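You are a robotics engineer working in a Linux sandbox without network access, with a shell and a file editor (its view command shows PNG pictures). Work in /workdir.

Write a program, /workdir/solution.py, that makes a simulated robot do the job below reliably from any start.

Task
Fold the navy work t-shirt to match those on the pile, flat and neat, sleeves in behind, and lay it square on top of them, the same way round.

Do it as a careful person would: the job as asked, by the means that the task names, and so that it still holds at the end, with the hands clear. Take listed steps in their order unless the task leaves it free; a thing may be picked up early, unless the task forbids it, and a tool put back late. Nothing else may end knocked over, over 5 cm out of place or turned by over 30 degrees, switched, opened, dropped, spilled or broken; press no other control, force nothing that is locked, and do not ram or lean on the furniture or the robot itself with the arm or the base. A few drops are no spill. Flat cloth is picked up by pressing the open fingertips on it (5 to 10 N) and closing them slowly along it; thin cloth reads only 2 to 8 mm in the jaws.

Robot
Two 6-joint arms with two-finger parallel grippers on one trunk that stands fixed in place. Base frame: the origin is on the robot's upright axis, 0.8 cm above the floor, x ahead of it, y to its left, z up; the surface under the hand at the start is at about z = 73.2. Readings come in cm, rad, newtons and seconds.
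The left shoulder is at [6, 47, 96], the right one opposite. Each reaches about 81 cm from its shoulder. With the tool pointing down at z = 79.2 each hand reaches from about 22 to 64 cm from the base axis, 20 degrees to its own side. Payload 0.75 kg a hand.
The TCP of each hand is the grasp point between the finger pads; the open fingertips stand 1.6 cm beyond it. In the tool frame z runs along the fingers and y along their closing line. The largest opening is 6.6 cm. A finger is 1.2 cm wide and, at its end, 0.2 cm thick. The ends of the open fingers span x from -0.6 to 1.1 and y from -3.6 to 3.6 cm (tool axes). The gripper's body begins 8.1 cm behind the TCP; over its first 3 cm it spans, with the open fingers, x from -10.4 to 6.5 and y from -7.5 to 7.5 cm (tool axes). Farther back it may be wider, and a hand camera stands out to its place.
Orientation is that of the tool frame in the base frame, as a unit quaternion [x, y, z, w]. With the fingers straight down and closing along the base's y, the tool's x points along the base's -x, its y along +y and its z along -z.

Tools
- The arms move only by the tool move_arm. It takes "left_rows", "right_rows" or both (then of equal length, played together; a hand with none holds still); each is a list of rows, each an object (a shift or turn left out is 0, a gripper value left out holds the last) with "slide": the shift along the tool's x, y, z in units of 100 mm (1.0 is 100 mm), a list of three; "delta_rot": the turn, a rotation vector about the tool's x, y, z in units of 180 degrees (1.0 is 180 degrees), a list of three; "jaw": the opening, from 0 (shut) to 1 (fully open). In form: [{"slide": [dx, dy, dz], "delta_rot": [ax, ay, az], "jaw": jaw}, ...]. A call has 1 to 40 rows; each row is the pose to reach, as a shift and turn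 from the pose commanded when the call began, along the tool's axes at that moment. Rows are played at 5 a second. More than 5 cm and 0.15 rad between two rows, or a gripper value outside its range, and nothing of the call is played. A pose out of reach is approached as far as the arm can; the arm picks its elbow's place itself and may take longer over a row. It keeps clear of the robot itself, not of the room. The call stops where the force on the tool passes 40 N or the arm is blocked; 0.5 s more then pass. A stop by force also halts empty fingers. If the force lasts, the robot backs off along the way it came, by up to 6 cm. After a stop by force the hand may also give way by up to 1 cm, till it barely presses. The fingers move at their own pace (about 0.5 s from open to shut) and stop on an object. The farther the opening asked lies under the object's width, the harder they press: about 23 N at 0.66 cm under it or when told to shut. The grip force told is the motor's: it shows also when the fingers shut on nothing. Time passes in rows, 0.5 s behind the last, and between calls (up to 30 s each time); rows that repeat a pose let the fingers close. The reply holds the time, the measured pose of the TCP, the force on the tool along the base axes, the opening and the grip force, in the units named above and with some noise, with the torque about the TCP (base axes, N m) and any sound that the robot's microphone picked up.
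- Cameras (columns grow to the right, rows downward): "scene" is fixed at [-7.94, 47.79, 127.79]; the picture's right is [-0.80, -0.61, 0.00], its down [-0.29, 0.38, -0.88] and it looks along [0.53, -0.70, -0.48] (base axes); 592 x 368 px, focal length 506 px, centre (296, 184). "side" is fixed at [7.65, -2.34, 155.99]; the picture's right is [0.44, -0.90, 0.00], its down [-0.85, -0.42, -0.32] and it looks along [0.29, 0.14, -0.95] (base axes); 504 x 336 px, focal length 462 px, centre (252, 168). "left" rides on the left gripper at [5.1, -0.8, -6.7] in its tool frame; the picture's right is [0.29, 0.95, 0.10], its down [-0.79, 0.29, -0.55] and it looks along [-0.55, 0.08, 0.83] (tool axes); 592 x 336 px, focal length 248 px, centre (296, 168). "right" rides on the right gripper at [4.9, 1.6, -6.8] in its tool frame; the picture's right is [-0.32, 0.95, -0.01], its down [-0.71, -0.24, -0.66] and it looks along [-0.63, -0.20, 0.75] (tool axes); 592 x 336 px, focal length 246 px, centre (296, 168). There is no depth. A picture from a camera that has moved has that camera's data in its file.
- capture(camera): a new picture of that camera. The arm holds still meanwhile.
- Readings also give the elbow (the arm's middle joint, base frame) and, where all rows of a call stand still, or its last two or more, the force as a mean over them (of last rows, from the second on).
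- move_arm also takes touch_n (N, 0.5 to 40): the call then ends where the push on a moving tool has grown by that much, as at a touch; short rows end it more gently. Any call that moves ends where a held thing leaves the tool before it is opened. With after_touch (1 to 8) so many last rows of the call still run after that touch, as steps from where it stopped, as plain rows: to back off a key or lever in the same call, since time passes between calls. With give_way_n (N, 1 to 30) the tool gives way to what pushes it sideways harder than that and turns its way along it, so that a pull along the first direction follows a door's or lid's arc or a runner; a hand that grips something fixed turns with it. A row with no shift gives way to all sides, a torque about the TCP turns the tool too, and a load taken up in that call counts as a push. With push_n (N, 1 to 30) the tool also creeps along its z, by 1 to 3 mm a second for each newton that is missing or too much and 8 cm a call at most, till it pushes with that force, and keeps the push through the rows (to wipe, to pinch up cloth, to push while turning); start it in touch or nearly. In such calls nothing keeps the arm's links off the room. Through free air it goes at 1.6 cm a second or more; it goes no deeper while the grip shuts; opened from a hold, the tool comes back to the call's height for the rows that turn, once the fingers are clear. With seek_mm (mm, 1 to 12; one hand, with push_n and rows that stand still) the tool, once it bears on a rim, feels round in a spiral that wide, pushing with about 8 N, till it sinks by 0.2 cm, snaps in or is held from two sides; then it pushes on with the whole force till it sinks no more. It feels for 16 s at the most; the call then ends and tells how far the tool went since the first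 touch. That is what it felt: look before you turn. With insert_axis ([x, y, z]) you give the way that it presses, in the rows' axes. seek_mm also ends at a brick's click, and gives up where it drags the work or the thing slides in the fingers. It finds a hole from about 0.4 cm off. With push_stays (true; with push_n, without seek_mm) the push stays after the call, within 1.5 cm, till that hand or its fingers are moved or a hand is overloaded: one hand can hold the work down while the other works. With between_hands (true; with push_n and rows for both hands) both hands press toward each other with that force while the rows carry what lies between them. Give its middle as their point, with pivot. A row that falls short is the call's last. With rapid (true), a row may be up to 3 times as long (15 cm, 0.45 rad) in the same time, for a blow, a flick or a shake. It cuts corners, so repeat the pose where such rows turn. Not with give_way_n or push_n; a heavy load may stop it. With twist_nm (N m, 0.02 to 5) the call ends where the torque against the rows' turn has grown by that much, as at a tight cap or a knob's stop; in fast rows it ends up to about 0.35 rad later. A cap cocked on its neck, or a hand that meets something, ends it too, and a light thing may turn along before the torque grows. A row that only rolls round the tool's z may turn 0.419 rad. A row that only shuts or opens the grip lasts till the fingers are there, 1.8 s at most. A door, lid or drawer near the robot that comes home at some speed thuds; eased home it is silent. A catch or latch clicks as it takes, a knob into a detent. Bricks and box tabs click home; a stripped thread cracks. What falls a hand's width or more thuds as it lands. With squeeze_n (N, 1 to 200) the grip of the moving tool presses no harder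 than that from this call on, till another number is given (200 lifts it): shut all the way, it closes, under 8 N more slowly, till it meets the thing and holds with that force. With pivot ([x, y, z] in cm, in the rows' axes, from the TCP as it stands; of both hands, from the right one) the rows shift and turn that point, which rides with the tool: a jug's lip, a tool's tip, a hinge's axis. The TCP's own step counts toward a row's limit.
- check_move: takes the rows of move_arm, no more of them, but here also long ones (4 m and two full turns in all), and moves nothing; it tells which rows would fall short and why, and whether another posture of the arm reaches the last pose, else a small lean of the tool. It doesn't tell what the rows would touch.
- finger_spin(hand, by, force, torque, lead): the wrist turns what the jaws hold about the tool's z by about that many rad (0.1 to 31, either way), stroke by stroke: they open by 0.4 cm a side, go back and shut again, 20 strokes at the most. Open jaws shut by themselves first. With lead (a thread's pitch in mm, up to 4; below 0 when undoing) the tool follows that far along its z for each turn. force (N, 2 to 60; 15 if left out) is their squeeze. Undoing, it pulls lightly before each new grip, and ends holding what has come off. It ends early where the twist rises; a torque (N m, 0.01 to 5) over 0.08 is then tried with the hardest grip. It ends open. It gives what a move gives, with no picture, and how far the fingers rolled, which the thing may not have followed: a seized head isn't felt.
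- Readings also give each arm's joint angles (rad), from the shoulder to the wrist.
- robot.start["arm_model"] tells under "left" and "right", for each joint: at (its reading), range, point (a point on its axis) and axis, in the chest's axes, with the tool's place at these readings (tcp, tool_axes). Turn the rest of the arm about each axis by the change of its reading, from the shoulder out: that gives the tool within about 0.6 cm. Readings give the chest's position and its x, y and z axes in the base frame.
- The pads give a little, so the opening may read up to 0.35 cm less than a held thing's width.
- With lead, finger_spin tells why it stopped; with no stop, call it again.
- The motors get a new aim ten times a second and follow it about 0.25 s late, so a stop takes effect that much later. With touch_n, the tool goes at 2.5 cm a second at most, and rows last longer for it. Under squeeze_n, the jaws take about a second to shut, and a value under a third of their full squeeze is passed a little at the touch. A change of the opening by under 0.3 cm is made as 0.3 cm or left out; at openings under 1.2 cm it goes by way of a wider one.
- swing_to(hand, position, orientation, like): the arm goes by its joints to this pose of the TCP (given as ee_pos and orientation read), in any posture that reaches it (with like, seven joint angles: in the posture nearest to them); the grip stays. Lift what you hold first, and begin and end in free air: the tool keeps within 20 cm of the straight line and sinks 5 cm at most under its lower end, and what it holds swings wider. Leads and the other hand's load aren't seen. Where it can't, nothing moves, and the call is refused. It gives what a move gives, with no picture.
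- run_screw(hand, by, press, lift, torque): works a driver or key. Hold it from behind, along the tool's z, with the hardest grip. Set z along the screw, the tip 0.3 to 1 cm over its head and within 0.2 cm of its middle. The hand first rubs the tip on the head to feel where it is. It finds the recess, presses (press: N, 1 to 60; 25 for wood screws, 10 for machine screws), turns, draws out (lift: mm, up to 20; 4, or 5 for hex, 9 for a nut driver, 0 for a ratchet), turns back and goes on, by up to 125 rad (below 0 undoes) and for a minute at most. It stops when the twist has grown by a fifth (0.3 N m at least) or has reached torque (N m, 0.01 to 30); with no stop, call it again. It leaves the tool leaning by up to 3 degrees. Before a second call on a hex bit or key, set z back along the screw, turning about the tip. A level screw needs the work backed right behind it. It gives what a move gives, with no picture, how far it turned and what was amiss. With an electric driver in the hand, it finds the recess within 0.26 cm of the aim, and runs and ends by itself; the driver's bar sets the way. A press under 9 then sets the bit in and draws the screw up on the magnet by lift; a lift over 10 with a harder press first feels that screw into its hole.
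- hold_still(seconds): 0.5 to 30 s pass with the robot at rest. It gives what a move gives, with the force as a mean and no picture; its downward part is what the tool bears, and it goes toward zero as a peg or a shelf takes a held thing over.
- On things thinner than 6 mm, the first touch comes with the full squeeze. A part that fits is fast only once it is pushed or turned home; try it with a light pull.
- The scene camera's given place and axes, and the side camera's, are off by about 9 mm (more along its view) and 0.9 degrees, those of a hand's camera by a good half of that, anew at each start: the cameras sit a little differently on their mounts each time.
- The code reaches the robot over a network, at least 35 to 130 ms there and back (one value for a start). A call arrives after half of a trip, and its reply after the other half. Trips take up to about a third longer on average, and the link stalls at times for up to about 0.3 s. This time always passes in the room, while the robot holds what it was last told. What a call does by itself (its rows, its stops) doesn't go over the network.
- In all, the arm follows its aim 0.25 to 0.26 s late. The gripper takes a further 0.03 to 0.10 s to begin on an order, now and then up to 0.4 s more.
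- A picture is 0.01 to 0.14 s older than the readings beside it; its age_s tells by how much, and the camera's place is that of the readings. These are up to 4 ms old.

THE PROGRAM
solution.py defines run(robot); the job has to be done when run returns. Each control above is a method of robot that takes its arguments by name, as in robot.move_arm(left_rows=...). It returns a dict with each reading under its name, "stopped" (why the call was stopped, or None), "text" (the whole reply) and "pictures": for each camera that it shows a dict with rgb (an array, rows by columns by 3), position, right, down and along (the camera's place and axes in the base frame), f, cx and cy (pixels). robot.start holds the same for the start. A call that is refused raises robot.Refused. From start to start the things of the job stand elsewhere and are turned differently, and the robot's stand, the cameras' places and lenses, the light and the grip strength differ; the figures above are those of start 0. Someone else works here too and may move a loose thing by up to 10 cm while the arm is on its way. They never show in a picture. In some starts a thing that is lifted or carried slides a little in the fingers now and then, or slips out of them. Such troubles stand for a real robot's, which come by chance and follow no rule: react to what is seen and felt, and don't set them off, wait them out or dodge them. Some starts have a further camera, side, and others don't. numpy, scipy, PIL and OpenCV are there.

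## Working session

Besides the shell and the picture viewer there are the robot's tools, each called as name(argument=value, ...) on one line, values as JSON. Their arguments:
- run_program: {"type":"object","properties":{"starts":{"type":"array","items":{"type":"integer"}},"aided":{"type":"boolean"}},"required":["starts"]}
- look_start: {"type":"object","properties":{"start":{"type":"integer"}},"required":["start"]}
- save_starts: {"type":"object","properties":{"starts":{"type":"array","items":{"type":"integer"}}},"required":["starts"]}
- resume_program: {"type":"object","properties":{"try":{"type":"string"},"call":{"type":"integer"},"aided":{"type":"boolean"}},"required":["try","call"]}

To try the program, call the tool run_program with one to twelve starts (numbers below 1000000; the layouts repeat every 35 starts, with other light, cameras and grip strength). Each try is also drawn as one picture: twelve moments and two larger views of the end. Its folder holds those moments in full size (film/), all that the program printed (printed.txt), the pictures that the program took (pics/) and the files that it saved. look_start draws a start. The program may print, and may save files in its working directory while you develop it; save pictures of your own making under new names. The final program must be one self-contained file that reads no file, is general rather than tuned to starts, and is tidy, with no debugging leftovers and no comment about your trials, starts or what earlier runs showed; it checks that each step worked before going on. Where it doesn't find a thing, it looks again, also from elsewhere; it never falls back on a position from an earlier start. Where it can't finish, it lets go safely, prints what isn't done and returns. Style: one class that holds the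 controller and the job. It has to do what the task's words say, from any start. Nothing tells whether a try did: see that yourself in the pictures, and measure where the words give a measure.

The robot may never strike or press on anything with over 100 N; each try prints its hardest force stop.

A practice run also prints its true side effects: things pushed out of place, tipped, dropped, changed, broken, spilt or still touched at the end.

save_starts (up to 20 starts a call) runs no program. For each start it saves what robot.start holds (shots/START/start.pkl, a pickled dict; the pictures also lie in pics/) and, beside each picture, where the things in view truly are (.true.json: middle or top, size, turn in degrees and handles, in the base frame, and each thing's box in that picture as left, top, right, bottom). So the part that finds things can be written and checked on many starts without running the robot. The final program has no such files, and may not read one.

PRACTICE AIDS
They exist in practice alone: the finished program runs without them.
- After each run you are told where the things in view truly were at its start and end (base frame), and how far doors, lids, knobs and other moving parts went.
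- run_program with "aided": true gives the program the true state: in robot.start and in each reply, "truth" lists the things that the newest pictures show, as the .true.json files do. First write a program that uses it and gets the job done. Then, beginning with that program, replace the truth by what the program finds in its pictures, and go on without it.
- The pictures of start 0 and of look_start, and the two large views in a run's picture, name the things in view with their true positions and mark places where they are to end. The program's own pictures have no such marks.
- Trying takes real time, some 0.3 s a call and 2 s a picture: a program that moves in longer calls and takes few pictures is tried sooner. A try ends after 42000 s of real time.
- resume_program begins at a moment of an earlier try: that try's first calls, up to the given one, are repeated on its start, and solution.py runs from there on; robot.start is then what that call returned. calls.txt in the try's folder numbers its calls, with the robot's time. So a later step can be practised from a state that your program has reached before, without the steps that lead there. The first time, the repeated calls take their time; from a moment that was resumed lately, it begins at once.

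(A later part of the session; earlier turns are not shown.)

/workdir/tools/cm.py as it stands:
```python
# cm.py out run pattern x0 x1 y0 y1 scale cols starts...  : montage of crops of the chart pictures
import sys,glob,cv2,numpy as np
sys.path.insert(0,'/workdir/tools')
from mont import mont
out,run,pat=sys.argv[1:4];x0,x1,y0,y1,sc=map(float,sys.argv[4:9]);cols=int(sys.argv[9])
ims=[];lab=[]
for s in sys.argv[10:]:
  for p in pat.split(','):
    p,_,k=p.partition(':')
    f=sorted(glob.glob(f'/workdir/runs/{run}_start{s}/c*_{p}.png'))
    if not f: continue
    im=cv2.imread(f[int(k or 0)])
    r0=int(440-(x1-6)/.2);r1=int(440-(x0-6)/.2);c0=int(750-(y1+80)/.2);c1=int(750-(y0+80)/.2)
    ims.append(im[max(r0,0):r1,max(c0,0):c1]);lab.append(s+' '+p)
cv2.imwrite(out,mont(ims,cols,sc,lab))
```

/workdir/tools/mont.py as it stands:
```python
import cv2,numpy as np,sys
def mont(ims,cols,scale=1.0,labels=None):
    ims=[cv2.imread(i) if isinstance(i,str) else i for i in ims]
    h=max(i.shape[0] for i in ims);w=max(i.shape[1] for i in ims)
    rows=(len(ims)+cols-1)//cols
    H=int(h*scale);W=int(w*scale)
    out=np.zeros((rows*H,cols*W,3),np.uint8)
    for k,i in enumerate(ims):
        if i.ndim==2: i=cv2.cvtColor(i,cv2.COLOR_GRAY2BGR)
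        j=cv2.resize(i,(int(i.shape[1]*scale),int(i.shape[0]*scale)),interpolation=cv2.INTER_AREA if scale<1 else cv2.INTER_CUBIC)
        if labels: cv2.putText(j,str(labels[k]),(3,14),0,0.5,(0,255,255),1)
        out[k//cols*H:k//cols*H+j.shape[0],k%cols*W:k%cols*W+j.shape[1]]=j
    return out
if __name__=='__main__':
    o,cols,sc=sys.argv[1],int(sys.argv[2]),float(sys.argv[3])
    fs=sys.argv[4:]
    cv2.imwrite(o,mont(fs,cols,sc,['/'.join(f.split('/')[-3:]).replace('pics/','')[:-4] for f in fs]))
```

View /workdir/view/a.png

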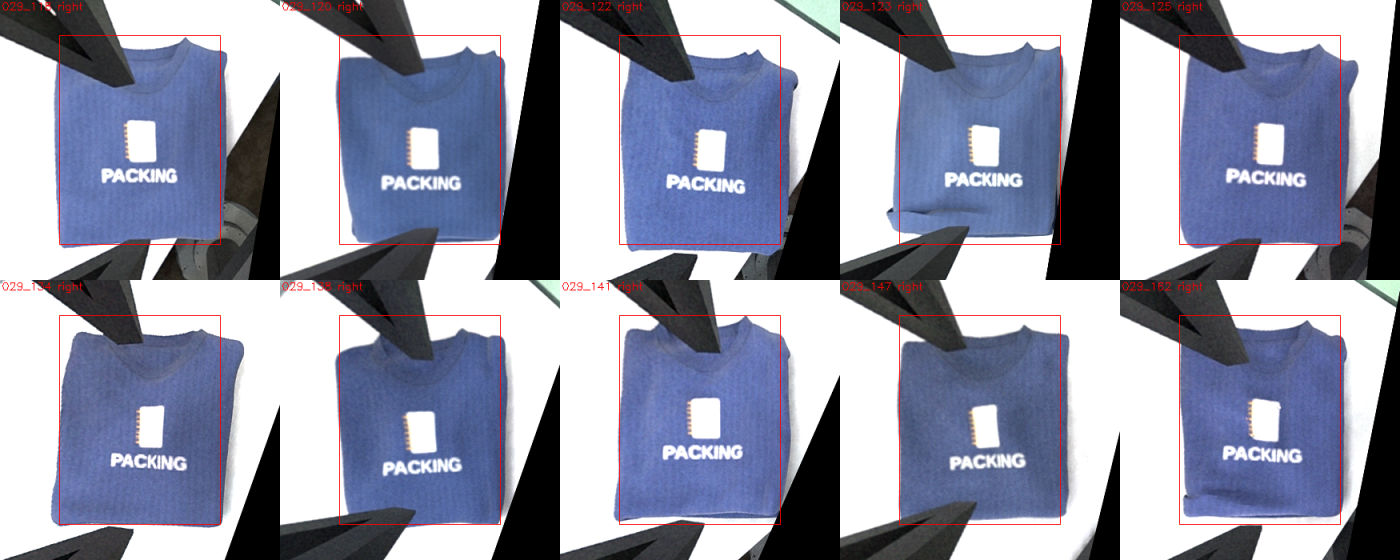

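```bash
cd /workdir && for s in 123 120; do awk '/=== half/,/=== sides/' runs/029_start$s/log.txt | grep -E '^\[' | sed -E 's/\[ *[0-9]+ t=/[/; s/e=\[[^]]*\] //g; s/ln=[0-9]+ //g' | cut -c1-130 | tail -6; done; for s in 118 120 122 123 125 134 138 141 147 162; do echo $s $(awk '/^===/{st=substr($2,1,1)} /^truth/{sub(/.*pile /,""); gsub(/[][,]/,""); d=sprintf("%d/%d",$4,$4-$9); if(d!=l) printf "%s:%s ",st,d; l=d}' runs/029_start$s/log.txt); done; python3 tools/cm.py view/a.png 029 sides:0 20 80 -40 42 0.62 5 118 120 122 123 125 134 138 141 147 162
```

```text
[75.6 #67] | l [41.8 25.9 0.3] F=[-4 2 12] w=4.56/0 | r [ 38. -15.7 0.2] F=[-2 -2 10] w=4.65/0
[81.4 #68] | l [42.2 25.8 0.3] F=[-4 1 11] w=0.66/7 | r [ 38.3 -15.6 0.2] F=[-1 0 10] w=0.39/32
[82.6 #69] | l [41.5 26.2 1.6] F=[ 1 -1 -2] w=0.56/4 | r [ 37.7 -16.1 1.5] F=[ 2 2 -2] w=0.39/32
[86.2 #70] | l [21.7 15.6 41.2] F=[-1 2 -4] w=0.36/32 | r [ 32.9 -27.9 40.8] F=[-1 1 -3] w=0.39/32
[90.8 #72] | l [59.9 24. 0.9] F=[-8 3 4] w=0.36/32 | r [ 70.8 -17.3 1.1] F=[ 0 -1 3] w=0.39/32
[92.6 #73] | l [60.4 24.7 6.7] F=[ 0 0 -3] w=2.96/0 | r [ 71. -17.7 6.6] F=[ 8 4 -2] w=2.98/0
[72.7 #68] | l [42.1 26.6 0. ] F=[-4 2 8] w=4.59/0 | r [ 38. -15.1 0.2] F=[-2 -3 10] w=4.66/0
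[78.5 #69] | l [42.4 26.6 0. ] F=[-1 0 7] w=0.31/31 | r [ 38.2 -15.1 0.2] F=[-2 -2 10] w=0.51/7
[79.6 #70] | l [41.8 27. 1.6] F=[ 2 -1 -3] w=0.31/31 | r [ 37.7 -15.6 1.6] F=[ 1 3 -2] w=0.41/4
[83.2 #71] | l [21.6 15.5 41.1] F=[-1 4 -5] w=0.31/31 | r [ 32.7 -27.8 40.6] F=[-1 -1 -3] w=0.41/4
[87.7 #73] | l [60.2 24.2 0.5] F=[-9 4 3] w=0.31/32 | r [ 70.7 -17.5 0.8] F=[-1 0 3] w=0.42/4
[89.5 #74] | l [60.5 24.7 6.7] F=[-2 0 -2] w=3.01/0 | r [ 70.6 -17.7 6.3] F=[10 4 -1] w=3.03/0
118 s:-5/3 f:-38/1 f:-54/0 r:-32/0 r:-8/1
120 s:-3/2 f:-37/1 f:-54/-1 r:-30/0 r:-5/1
122 s:3/3 r:1/3 f:-35/2 f:-51/-2 c:-50/-1 r:0/2
123 s:1/3 f:-36/1 f:-54/-1 r:-29/0 r:0/0 r:1/0
125 s:-15/3 r:-16/2 f:-42/1 f:-54/1 r:-18/3
134 s:7/2 r:2/2 f:-35/2 f:-49/0 c:-46/3 r:-29/4 r:6/5 r:9/5
138 s:11/3 r:10/3 f:-13/1 f:-46/2 r:-31/1 r:8/5 r:10/6
141 s:8/3 f:-14/2 f:-46/1 r:-21/2 r:0/2 r:9/2 r:8/2
147 s:4/3 f:-17/2 f:-45/0 f:-54/-1 r:-35/0 r:-18/0 r:2/2
162 s:-4/2 r:-8/3 f:-38/2 f:-54/0 r:-30/3 r:-10/3 r:-2/2
```

View /workdir/view/a.png

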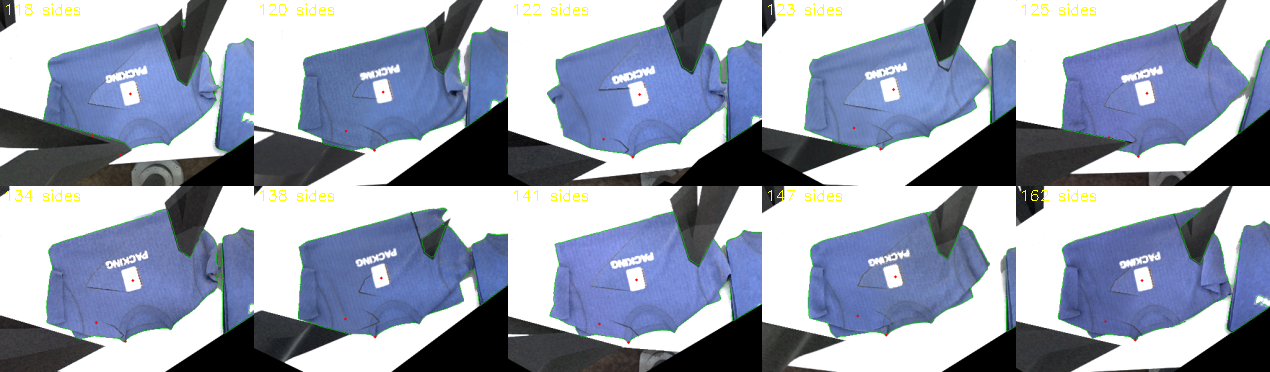

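```bash
cd /workdir && wc -l src/* && cat src/1_head.py src/2_motion.py
```

```text
  150 src/1_head.py
  187 src/2_motion.py
  151 src/3_vision.py
  134 src/4_find.py
  295 src/5_job.py
   70 src/9_debug.py
    0 src/var.json
  987 total
"""Folds a crumpled t-shirt like those on the pile and lays it square on top of them.

Lengths are in cm and headings in degrees, in the base frame; heights count from the table top.
"""
import itertools

import cv2
import numpy as np
from scipy import ndimage
from scipy.optimize import least_squares
from scipy.spatial.transform import Rotation

# The robot: arm lengths, the beam that carries the arms, and points round a gripper (tool axes, from the finger tips).
HANDS = ('left', 'right')
SIDE = {'left': 1, 'right': -1}
SHOULDER = {'left': np.array([6., 47., 96.]), 'right': np.array([6., -47., 96.])}
UPPER, FORE, WRIST, TIP, ELBOW_OFFSET, REACH = 30.59, 30.0, 19.98, 1.6, 0.197, 59.2
BEAM_X, BEAM_Z = 18.2, 87.2
HULL = np.array([*itertools.product((-10.4, -2, 6.5), (-7.5, 0, 7.5), (-9.7, -12.7)),
                 *itertools.product((-4, 4), (-4, 4), (-17, -21.6))])
UP = np.array([0., 0., 1.])

# Likely size of the errors that calibration finds. Arm: joint zeros, joint give, camera mount. Fixed camera: its pose.
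ARM_DOUBT = np.r_[np.radians([.5, .5, .7, 2.5, 1.5, 3, .4, .4, 1.5, 1, .4, .4, .4]), .3, .3, .3]
FIXED_DOUBT = np.diag([.01, .01, .01, .8, .8, .8])
ERRORS = {'left': slice(0, 16), 'right': slice(16, 32), 'scene': slice(32, 38), 'side': slice(38, 44)}

# The chart, a view of the table from straight above: its columns run along x, its rows along y.
CELL, ORIGIN, CHART = 0.2, np.array([6., -80.]), (440, 750)

# The shirt, lying flat: its width, its collar's width, and how far the fold across is from the hem.
HEM, COLLAR, HEM_TO_FOLD = 46.5, 14., 32.2

# The pile: its pose while the shirt is folded onto it, and the radius at which its friction acts when it turns.
DOCK, FRICTION_RADIUS = (np.array([48., -22.]), -55.), 13.2


class Setback(Exception):
    """A step has not worked."""


class Moved(Setback):
    """The shirt no longer lies as the last pictures showed it."""


def unit(v):
    return np.asarray(v, float) / max(np.linalg.norm(v), 1e-9)


def heading(angle):
    return np.array([np.cos(np.radians(angle)), np.sin(np.radians(angle))])


def bearing(v):
    return np.degrees(np.arctan2(v[1], v[0]))


def wrap(angle):
    return (angle + 180) % 360 - 180


def offset(point, angle, ahead, left=0.):
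    """The place so far ahead and to the left of point, for someone who faces along angle."""
    return np.asarray(point[:2], float) + ahead * heading(angle) + left * heading(angle + 90)


def arc(start, end, share):
    """The pose at that share of the steady shift and turn from one pose, a (place, heading), to another."""
    shift, turn = end[0] - start[0], end[1] - start[1]
    chord = share * np.sinc(share * turn / 360) / np.sinc(turn / 360) * np.linalg.norm(shift)
    return offset(start[0], bearing(shift) + (share - 1) * turn / 2, chord), start[1] + share * turn


def local(points, place, angle):
    """How far points lie ahead and to the left of a place, for someone who faces along angle."""
    return (np.asarray(points) - place) @ np.array([heading(angle), heading(angle + 90)]).T


def disk(radius):
    size = 2 * int(round(radius / CELL)) + 1
    return cv2.getStructuringElement(cv2.MORPH_ELLIPSE, (size, size))


def places(mask):
    """Where the set cells of a chart lie."""
    return ORIGIN + CELL * np.argwhere(mask)[:, ::-1]


def sample(chart, points):
    """What a chart holds at these places."""
    cells = np.clip(np.rint((np.asarray(points) - ORIGIN) / CELL).astype(int), 0, np.array(CHART) - 1)
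    return chart[cells[..., 1], cells[..., 0]]


def attitude(yaw, lean=0., toward=0.):
    """Tool axes: fingers down, turned by yaw, then leaned with the tips toward a bearing."""
    lean, toward = np.radians(lean), np.radians(toward)
    tilt = np.stack([lean * np.sin(toward), -lean * np.cos(toward), 0 * lean * toward], -1)
    turn = Rotation.from_rotvec(tilt) * Rotation.from_euler('z', yaw, degrees=True)
    return turn.as_matrix() @ np.diag([-1., 1., -1.])


def arm_shape(hand, tip, along):
    """For tools that point along these ways: wrist from the shoulder, upper arm's angle from upright, forearm's way."""
    wrist = tip - (WRIST + TIP) * along - SHOULDER[hand]
    span, out = np.linalg.norm(wrist, axis=1), np.hypot(wrist[:, 0], wrist[:, 1])
    bend = np.arccos(np.clip((span ** 2 - UPPER ** 2 - FORE ** 2) / (2 * UPPER * FORE), -1, 1))
    upper = np.arctan2(out, wrist[:, 2]) - np.arctan2(FORE * np.sin(bend), UPPER + FORE * np.cos(bend))
    return wrist, upper, np.c_[(np.sin(upper + bend) / out)[:, None] * wrist[:, :2], np.cos(upper + bend)]


def strain(hand, tip, axes, floor, reach=REACH):
    """How far each attitude is from being usable with the finger tips at tip; 0 where it is."""
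    wrist, upper, fore = arm_shape(hand, tip, axes[:, :, 2])
    pitch = np.arccos(np.clip((fore * axes[:, :, 2]).sum(1), -1, 1))
    hull = tip + np.einsum('nij,kj->nki', axes, HULL)
    beam = np.minimum(BEAM_X - hull[..., 0], BEAM_Z - hull[..., 2]).max(1)
    over = [np.linalg.norm(wrist, axis=1) - reach, 20 * (upper - ELBOW_OFFSET - 1.17), 10 * (pitch - 2.08), beam,
            floor + 2.0 - hull[..., 2].min(1)]
    return np.maximum(over, 0).sum(0)


def posture(hand, tip, yaw, floor, level=False):
    """The least leaning attitude that reaches tip, and its strain. level keeps both fingers equally high."""
    if level:
        lean = np.arange(-40., 48.)
        toward, cost = np.full(len(lean), float(yaw)), abs(lean)
    else:
        lean, side = (g.ravel() for g in np.meshgrid(np.arange(0., 110., 2.), np.arange(-180., 180., 15.)))
        toward = bearing(tip - SHOULDER[hand]) + side
        cost = lean * (1 + abs(side) / 300)
    axes = attitude(yaw, lean, toward)
    bad = strain(hand, tip, axes, floor, REACH - 1 if level else REACH)
    best = np.argmin(1e4 * bad + cost)
    return axes[best], bad[best]


def levers(hand, tip, axes, point):
    """How each of an arm's errors turns (rows 0 to 2) and shifts (rows 3 to 5) a point that rides on its tool."""
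    (wrist,), _, (fore,) = arm_shape(hand, tip, axes[None, :, 2])
    across = unit(np.cross(UP, wrist))
    pitch = np.cross(fore, axes[:, 2])
    pitch = unit(pitch * np.sign(pitch @ across) + 0.05 * across)
    hinges = np.array([UP, across, across, fore, pitch, axes[:, 2]])
    pivots = SHOULDER[hand] + np.array([0 * UP, 0 * UP, wrist - FORE * fore, wrist, wrist, wrist])
    joints = np.hstack([hinges, np.cross(hinges, point - pivots)]).T
    load = np.cross(hinges, tip - pivots)[:, 2] / [1, 50, 40, 10, 10, 1]
    return np.hstack([joints, (joints * load)[:, 1:5], np.kron(np.eye(2), axes)]) * ARM_DOUBT


class ShirtFolder:
    """The controller and the job."""

    def __init__(self, robot):
        self.robot = robot
        self.state = dict(robot.start)
        self.errors = np.zeros(ERRORS['side'].stop)
        self.sent = {h: self.reading(h) for h in HANDS}
        self.aim = dict(self.sent)
        self.yaw = dict.fromkeys(HANDS, 0.)
        self.table = 74.
        self.edge = self.size = self.print = self.height = self.home = self.pile = self.heap = None

    # ---------------------------------------------------------------- moving

    def reading(self, hand):
        """The finger tips and the tool's axes as the motors tell them."""
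        axes = Rotation.from_quat(self.state[hand + '_orientation']).as_matrix()
        return np.array(self.state[hand + '_ee_pos']) + TIP * axes[:, 2], axes

    def amend(self, hand, pose, sign):
        """Turns a pose as read into the true one (sign 1), or a true one into what to ask for (sign -1)."""
        tip, axes = pose
        change = sign * levers(hand, tip, axes, tip)[:, :10] @ self.errors[ERRORS[hand]][:10]
        return tip + change[3:], Rotation.from_rotvec(change[:3]).as_matrix() @ axes

    def tip(self, hand):
        return self.amend(hand, self.reading(hand), 1)[0]

    def lag(self, hand):
        return self.aim[hand][0] - self.tip(hand)

    def holds(self, hand):
        return 0.08 < self.state[hand + '_gripper_width'] < 2.5 and self.state[hand + '_grip_force'] > 3

    def easy_yaw(self, hand, place, yaw):
        """The yaw nearest to the given one with which both fingers reach down to a place."""
        return min(yaw + np.arange(-60., 61., 3.),
                   key=lambda a: 1e3 * posture(hand, np.r_[place, self.table - 0.5], a, self.table, True)[1] + abs(a - yaw))

    def swing(self, hand, tip, axes, yaw):
        """Takes an empty hand through free air to a pose."""
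        pose = self.amend(hand, (np.array(tip, float), axes), -1)
        self.state.update(self.robot.swing_to(hand=hand, position=(pose[0] - TIP * pose[1][:, 2]).tolist(),
                                              orientation=Rotation.from_matrix(pose[1]).as_quat().tolist()))
        self.sent[hand], self.aim[hand], self.yaw[hand] = pose, (np.array(tip, float), axes), yaw
        self.arrived([hand])

    def arrived(self, hands):
        """Raises a setback if the last move has ended early."""
        self.rep('move', hands)  #D
        why = self.state['stopped'] or next((k for k in self.state if 'out of reach' in k), None)
        if why:
            self.state = {k: v for k, v in self.state.items() if 'out of reach' not in k}
            for hand in hands:
                self.sent[hand] = self.reading(hand)
                self.aim[hand] = self.amend(hand, self.sent[hand], 1)
            raise Setback(f'a move ended early ({why})')

    def glide(self, goals, step=4.5, jaw=None, hold=0, **options):
        """Moves along straight lines, step a row. goals: for each hand equally many (finger tips, tool axes)."""
        paths = {h: [self.sent[h]] for h in goals}
        for poses in zip(*goals.values()):
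            ends = {h: self.amend(h, pose, -1) for h, pose in zip(goals, poses)}
            moves = {h: (tip - paths[h][-1][0], Rotation.from_matrix(axes @ paths[h][-1][1].T).as_rotvec())
                     for h, (tip, axes) in ends.items()}
            count = 1 + int(max(max(np.linalg.norm(shift) / step, np.linalg.norm(turn) / 0.14) - 0.02
                                for shift, turn in moves.values()))
            for h, (shift, turn) in moves.items():
                tip, axes = paths[h][-1]
                paths[h] += [(tip + t * shift, Rotation.from_rotvec(t * turn).as_matrix() @ axes)
                             for t in np.arange(1, count + 1) / count]
        paths = {h: path[1:] + path[-1:] * hold for h, path in paths.items()}
        self.aim.update({h: poses[-1] for h, poses in goals.items()})
        grip = {} if jaw is None else {'jaw': float(jaw)}
        for first in range(0, max(map(len, paths.values())), 40):
            rows = {}
            for h, path in paths.items():
                (tip0, axes0), part = self.sent[h], path[first:first + 40]
                rows[h + '_rows'] = [
                    {'slide': (axes0.T @ (tip - tip0 - TIP * (axes - axes0)[:, 2]) / 10).tolist(),
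                     'delta_rot': (Rotation.from_matrix(axes0.T @ axes).as_rotvec() / np.pi).tolist(), **grip}
                    for tip, axes in part]
            self.state.update(self.robot.move_arm(**rows, **options))
            self.sent.update({h: path[:first + 40][-1] for h, path in paths.items()})
            self.arrived(list(goals))

    def go(self, ways, step=4.5, **options):
        """ways: for each hand equally many (x, y, height[, yaw]). The tools lean only as far as they must."""
        at = {h: np.r_[self.aim[h][0], self.yaw[h]] for h in ways}
        goals = {h: [] for h in ways}
        for points in zip(*ways.values()):
            ends = {h: np.r_[p, at[h][len(p):]] + [0, 0, self.table, 0] for h, p in zip(ways, points)}
            count = 1 + int(max(max(np.linalg.norm((ends[h] - at[h])[:3]) / (2 * step), abs(ends[h] - at[h])[3] / 45)
                                for h in ways))
            for h, t in itertools.product(ways, np.arange(1, count + 1) / count):
                *tip, yaw = at[h] + t * (ends[h] - at[h])
                goals[h].append((np.array(tip), posture(h, np.array(tip), yaw, self.table)[0]))
                if (b := strain(h, np.array(tip), goals[h][-1][1][None], self.table)[0]) > 0: log('  !! strain', h, np.array(tip), b)  #D
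            at = ends
        for h in ways:
            self.yaw[h] = at[h][3]
        self.glide(goals, step, **options)

    def carry(self, ways, **options):
        """Moves the hands that hold the shirt, and checks that they still do."""
        self.go(ways, **options)
        if not all(map(self.holds, ways)):
            raise Setback('the shirt has slipped out of the fingers')

    def press(self, spots, height=0., jaw=0., level=True, force=5., views=None):
        """Sets the finger tips down on what lies at about that height. spots: for each hand (place, yaw).

        With the views that the spots were chosen from, it first makes sure that the cloth still lies as they show it.
        """
        poses, above = {}, {}
        for h, (place, yaw) in spots.items():
            tip = np.r_[place, self.table + height]
            axes, bad = posture(h, tip, yaw, self.table + height, level)
            if bad > 0.8:
                raise Setback(f'the {h} hand cannot reach {np.round(place)}')
            tip += UP * max(-1.1 * axes[2, 0], 0.6 * axes[2, 0])
            poses[h], self.yaw[h] = (tip, axes), yaw
            tip = tip + 3 * UP - 8 * axes[:, 2]
            above[h] = [(tip, posture(h, tip, yaw, self.table, level)[0])]
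        self.glide(above, jaw=jaw)
        if views and self.has_moved(views, spots):
            raise Moved('the shirt keeps being moved')
        self.glide({h: [(tip + 2 * UP, axes)] for h, (tip, axes) in poses.items()})
        free = {h: self.state[h + '_force'][2] for h in spots}
        poses = {h: (tip + self.lag(h) * [0.7, 0.7, 0], axes) for h, (tip, axes) in poses.items()}
        give = {h: min(1, (np.linalg.norm(spots[h][0] - SHOULDER[h][:2]) / 40) ** 2) for h in spots}
        deeper = {h: [(tip + d * UP, axes) for d in (1.6, 0.9, 0.45 - 0.3 * give[h])] for h, (tip, axes) in poses.items()}
        for _ in range(16):
            try:
                self.glide(deeper)
            except Setback:
                if 'force' not in (self.state['stopped'] or ''):
                    raise
            lack = {h: force + free[h] - self.state[h + '_force'][2] for h in spots if self.lag(h)[2] > -0.9}
            deeper = {h: [(self.aim[h][0] - UP * give[h] * (0.25 + min(f, 6) / 15), self.aim[h][1])]
                      for h, f in lack.items() if f > 0}
            if not deeper:
                return
        raise Setback('the finger tips have met nothing')

    def pinch(self, spots, views, opening=1., enough=0.12, inward=None):
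        """Pinches up flat cloth till the fingers hold enough of it, and tells where they did.

        spots: for each hand (place, yaw). inward: for some hands the shift from one try to the next.
        """
        spots, wanting = dict(spots), list(spots)
        for more in (0, 1, 2):
            self.press({h: spots[h] for h in wanting}, jaw=min(1, opening + 0.2 * more), force=5 + 2 * more,
                       views=None if more else views)
            down = {h: self.aim[h] for h in wanting}
            self.glide({h: [down[h]] * 2 for h in wanting}, jaw=0, squeeze_n=60)
            self.glide({h: [(tip + d * UP, axes) for d in (0.2, 1, 3)] for h, (tip, axes) in down.items()},
                       jaw=0, squeeze_n=200)
            log('PINCH', self.stage, more, {h: (self.state[h + '_gripper_width'], self.state[h + '_grip_force']) for h in wanting})  #D
            wanting = [h for h in wanting if not self.holds(h) or more < 2 and self.state[h + '_gripper_width'] < enough]
            if not wanting:
                return {h: place for h, (place, _) in spots.items()}
            self.glide({h: [(down[h][0] + 1.5 * UP, down[h][1])] for h in wanting}, jaw=opening)
            for h in set(wanting) & set(inward or ()):
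                place = spots[h][0] + inward[h]
                yaw = self.easy_yaw(h, place, spots[h][1])
                if posture(h, np.r_[place, self.table], yaw, self.table, True)[1] < 0.5:
                    spots[h] = place, yaw
        raise Setback('a pinch has caught no cloth')

    def let_go(self, ways, opening=0.45):
        """Opens the hands and lifts them off. ways: for each hand the level shift with which it leaves."""
        goals = {}
        for h, way in ways.items():
            tip, axes = self.aim[h]
            goals[h] = [(tip, axes), (tip + np.r_[0.5 * way, 0.6], axes)]
            goals[h] += [(p, posture(h, p, self.yaw[h], self.table)[0]) for p in tip + [(*way, 2.5), (*way, 8)]]
        self.glide(goals, jaw=opening)

    def feel(self, place, height):
        """The z of the surface at a place, by touch."""
        self.press({'right': (place, 0.)}, height + 0.6, jaw=0.2, level=False)
        z = self.tip('right')[2]
        self.go({'right': [(*place, 14)]})
        return z
```

```bash
cd /workdir && cat src/3_vision.py
```

```text
    # ---------------------------------------------------------------- seeing

    def shoot(self, camera):
        """A picture, with how the robot's errors bear on the pose of its camera."""
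        view = dict(self.robot.capture(camera=camera)['pictures'][camera])
        view['position'] = np.array(view['position'], float)
        view['levers'] = np.zeros((6, len(self.errors)))
        view['levers'][:, ERRORS[camera]] = (levers(camera, *self.reading(camera), view['position'])
                                             if camera in HANDS else FIXED_DOUBT)
        self.keep(view, camera)  #D
        return view

    def look(self, spots, height=40.):
        """Pictures from above. spots: for each hand the place that it is to see."""
        goals = {}
        for h, spot in spots.items():
            way = np.asarray(spot, float) - SHOULDER[h][:2]
            for lean in (15., 10., 5., 0., -6., -12.):
                out = np.linalg.norm(way) + 5 - lean / 6 - height * np.tan(np.radians(24 - lean))
                tip = np.r_[offset(SHOULDER[h], bearing(way), np.clip(out, 26, 46)), self.table + height - 8]
                tip[0] = max(tip[0], 27)
                axes = attitude(bearing(way), lean, bearing(way) + 180)
                if strain(h, tip, axes[None], self.table)[0] == 0:
                    break
            goals[h], self.yaw[h] = [(tip, axes)], bearing(way)
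        self.glide(goals, jaw=1, hold=1)
        return [self.shoot(h) for h in spots]

    def flatten(self, view, image, height):
        """Draws an image of a view onto the chart, as if all that it shows lay at that height."""
        change = view['levers'] @ self.errors
        axes = Rotation.from_rotvec(change[:3]).apply([view['right'], view['down'], view['along']])
        lens = np.array([[view['f'], 0, view['cx']], [0, view['f'], view['cy']], [0, 0, 1]])
        plane = np.c_[[CELL, 0, 0], [0, CELL, 0], np.r_[ORIGIN, self.table + height] - view['position'] - change[3:]]
        return cv2.warpPerspective(image, lens @ axes @ plane, CHART, flags=cv2.INTER_LINEAR | cv2.WARP_INVERSE_MAP)

    def colours(self, view, height):
        """Charts of where one view shows navy cloth, and where something light: the table, or the print."""
        rgb = self.flatten(view, cv2.GaussianBlur(np.float32(view['rgb']), (0, 0), 0.7), height)
        some = rgb[::6, ::6].reshape(-1, 3)
        some = some[some.min(1) > 0]
        if len(some) < 50:
            return np.zeros((2, *rgb.shape[:2]), bool)
        white = np.median(some[some.min(1) >= np.percentile(some.min(1), 92)], 0)
        red, green, blue = cv2.split(rgb / white + np.float32(0.03))
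        navy = np.uint8((blue > 1.3 * red) & (blue > 1.2 * green))
        navy = cv2.dilate(cv2.morphologyEx(navy, cv2.MORPH_OPEN, disk(CELL)), disk(CELL)) > 0
        return navy, green > 0.6

    def chart(self, views, height=0.4):
        """Charts of the cloth, of the bare table round it and of the light print on it, as the views agree on them."""
        navy, light = np.any([self.colours(view, height) for view in views], 0)
        cloth = cv2.morphologyEx(np.uint8(navy), cv2.MORPH_CLOSE, disk(0.6)) > 0
        cloth = ndimage.binary_fill_holes(cloth & ~light)
        self.show(views, height, cloth, light)  #D
        return cloth, light & ~cloth, light & cloth

    def has_moved(self, views, spots):
        """Whether the hands' cameras now show the cloth round these spots elsewhere than the views did."""
        cloth, bare, _ = self.chart(views)
        for h, (place, _) in spots.items():
            navy, light = self.colours(self.shoot(h), 0.4)
            clash = cv2.erode(np.uint8(cloth & light | bare & navy), disk(1.2))
            near = np.linalg.norm(places(clash) - place, axis=1) < 6
            log('moved', h, near.sum(), 'depth %.1f' % max([0, *sample(CELL * ndimage.distance_transform_edt(cloth & light | bare & navy), place + np.argwhere(disk(6)) * CELL - 6)]))  #D
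            if near.any():
                return True
        return False

    def landmarks(self, view):
        """Marks on the cloth that can be found again in other views: chart places, rays as read, descriptions."""
        grey = np.log(self.flatten(view, np.float32(view['rgb']).mean(2), 3) + 12)
        grey = np.uint8(np.clip(128 + 170 * (grey - cv2.GaussianBlur(grey, (0, 0), 12)), 0, 255))
        near = cv2.morphologyEx(np.uint8(self.colours(view, 3)[0]), cv2.MORPH_CLOSE, np.ones((31, 31)))
        sift = cv2.SIFT_create(600, contrastThreshold=0.02)
        marks = {k.pt: cv2.KeyPoint(*k.pt, k.size, 0, k.response, k.octave)
                 for k in sift.detect(grey, cv2.dilate(near, disk(0.4)))}
        if len(marks) < 6:
            return None
        marks, looks = sift.compute(grey, list(marks.values()))
        spots = ORIGIN + CELL * np.array([k.pt for k in marks])
        rays = np.c_[spots, np.full(len(spots), self.table + 3)] - view['position']
        return spots, rays / np.linalg.norm(rays, axis=1)[:, None], np.sqrt(looks / looks.sum(1)[:, None])

    def calibrate(self, views):
        """Finds the errors of arms and cameras, and a first table height, by making the views' rays meet."""
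        self.errors[:] = 0
        found = [(i, marks) for i, marks in enumerate(map(self.landmarks, views)) if marks]
        pairs = []
        for (i, (spots_i, rays_i, looks_i)), (j, (spots_j, rays_j, looks_j)) in itertools.combinations(found, 2):
            unlike = np.sqrt(np.maximum(2 - 2 * looks_i @ looks_j.T, 0))
            unlike[np.linalg.norm(spots_i[:, None] - spots_j, axis=2) > 14] = 9
            match, (best, second) = unlike.argmin(1), np.sort(unlike, 1)[:, :2].T
            good = np.flatnonzero((best < np.minimum(0.78 * second, 0.5)) & (best == unlike.min(0)[match]))
            if len(good) >= 6:
                pairs += [(i, j, rays_i[k], rays_j[match[k]]) for k in good[::max(1, len(good) // 30)]]
        if len(pairs) < 200:
            return False
        i, j, rays_i, rays_j = map(np.array, zip(*pairs))
        effects, cameras = np.array([v['levers'] for v in views]), np.array([v['position'] for v in views])

        def meet(errors):
            change = effects @ errors
            turns, eyes = Rotation.from_rotvec(change[:, :3]), cameras + change[:, 3:]
            a, b, base = turns[i].apply(rays_i), turns[j].apply(rays_j), eyes[j] - eyes[i]
            normal, off_a, off_b = np.cross(a, b), np.cross(base, a), np.cross(base, b)
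            miss = (normal * base).sum(1) / np.sqrt((off_a ** 2 + off_b ** 2).sum(1))
            return miss, eyes[i, 2] + a[:, 2] * (off_b * normal).sum(1) / (normal ** 2).sum(1)

        def costs(errors, scale):
            miss = meet(errors)[0] / scale
            return np.r_[np.sign(miss) * np.sqrt(2 * np.log1p(miss ** 2 / 2)), errors]

        for scale in (0.05, 0.015, 0.004):
            self.errors = least_squares(costs, self.errors, args=(scale,), max_nfev=25).x
        miss, z = meet(self.errors)
        self.table = np.percentile(z[abs(miss) < 0.005], 10) - 0.6
        self.aim = {h: self.amend(h, self.sent[h], 1) for h in HANDS}
        log('calibrated', len(miss), 'inliers %.2f' % np.mean(abs(miss) < 0.008), 'z', np.percentile(z[abs(miss) < 0.005], [5, 10, 50]))  #D
        return np.mean(abs(miss) < 0.008) > 0.75

    @staticmethod
    def outline(mask):
        """The border of the largest patch of a chart, counterclockwise, a point each CELL."""
        contours = cv2.findContours(np.uint8(mask), cv2.RETR_EXTERNAL, cv2.CHAIN_APPROX_NONE)[0]
        border = max(contours, key=cv2.contourArea, default=())
        if len(border) < 200:
            raise Setback('the cloth is not in sight')
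        line = ORIGIN + CELL * border[::1 if cv2.contourArea(border, True) > 0 else -1, 0]
        line = ndimage.gaussian_filter1d(line, 1, axis=0, mode='wrap')
        run = np.r_[0, np.cumsum(np.linalg.norm(np.diff(line, axis=0), axis=1))]
        return np.transpose([np.interp(np.arange(0, run[-1], CELL), run, c) for c in line.T])

    @staticmethod
    def corners(line, bare, least):
        """The indices at which an outline turns outward by at least that angle, with bare table round it."""
        span = int(1.6 / CELL)
        before, after = line - np.roll(line, span, 0), np.roll(line, -span, 0) - line
        turn = wrap(bearing(after.T) - bearing(before.T))
        peaks = np.flatnonzero((turn > least) & (turn == ndimage.maximum_filter1d(turn, 2 * span, mode='wrap')))
        clear = sample(cv2.dilate(np.uint8(bare), disk(1.4)), line)
        return [k for k in peaks if clear.take(range(k - span, k + span), mode='wrap').mean() > 0.85]

    @staticmethod
    def patches(cloth):
        """The separate things in a chart of cloth, also where they touch, the largest first."""
        cores, count = ndimage.label(ndimage.distance_transform_edt(cloth) > 9 / CELL)
        nearest = ndimage.distance_transform_edt(cores == 0, return_distances=False, return_indices=True)
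        owner = cores[tuple(nearest)] * ndimage.binary_propagation(cores, mask=cloth)
        return sorted((owner == k + 1 for k in range(count)), key=np.sum, reverse=True)
```

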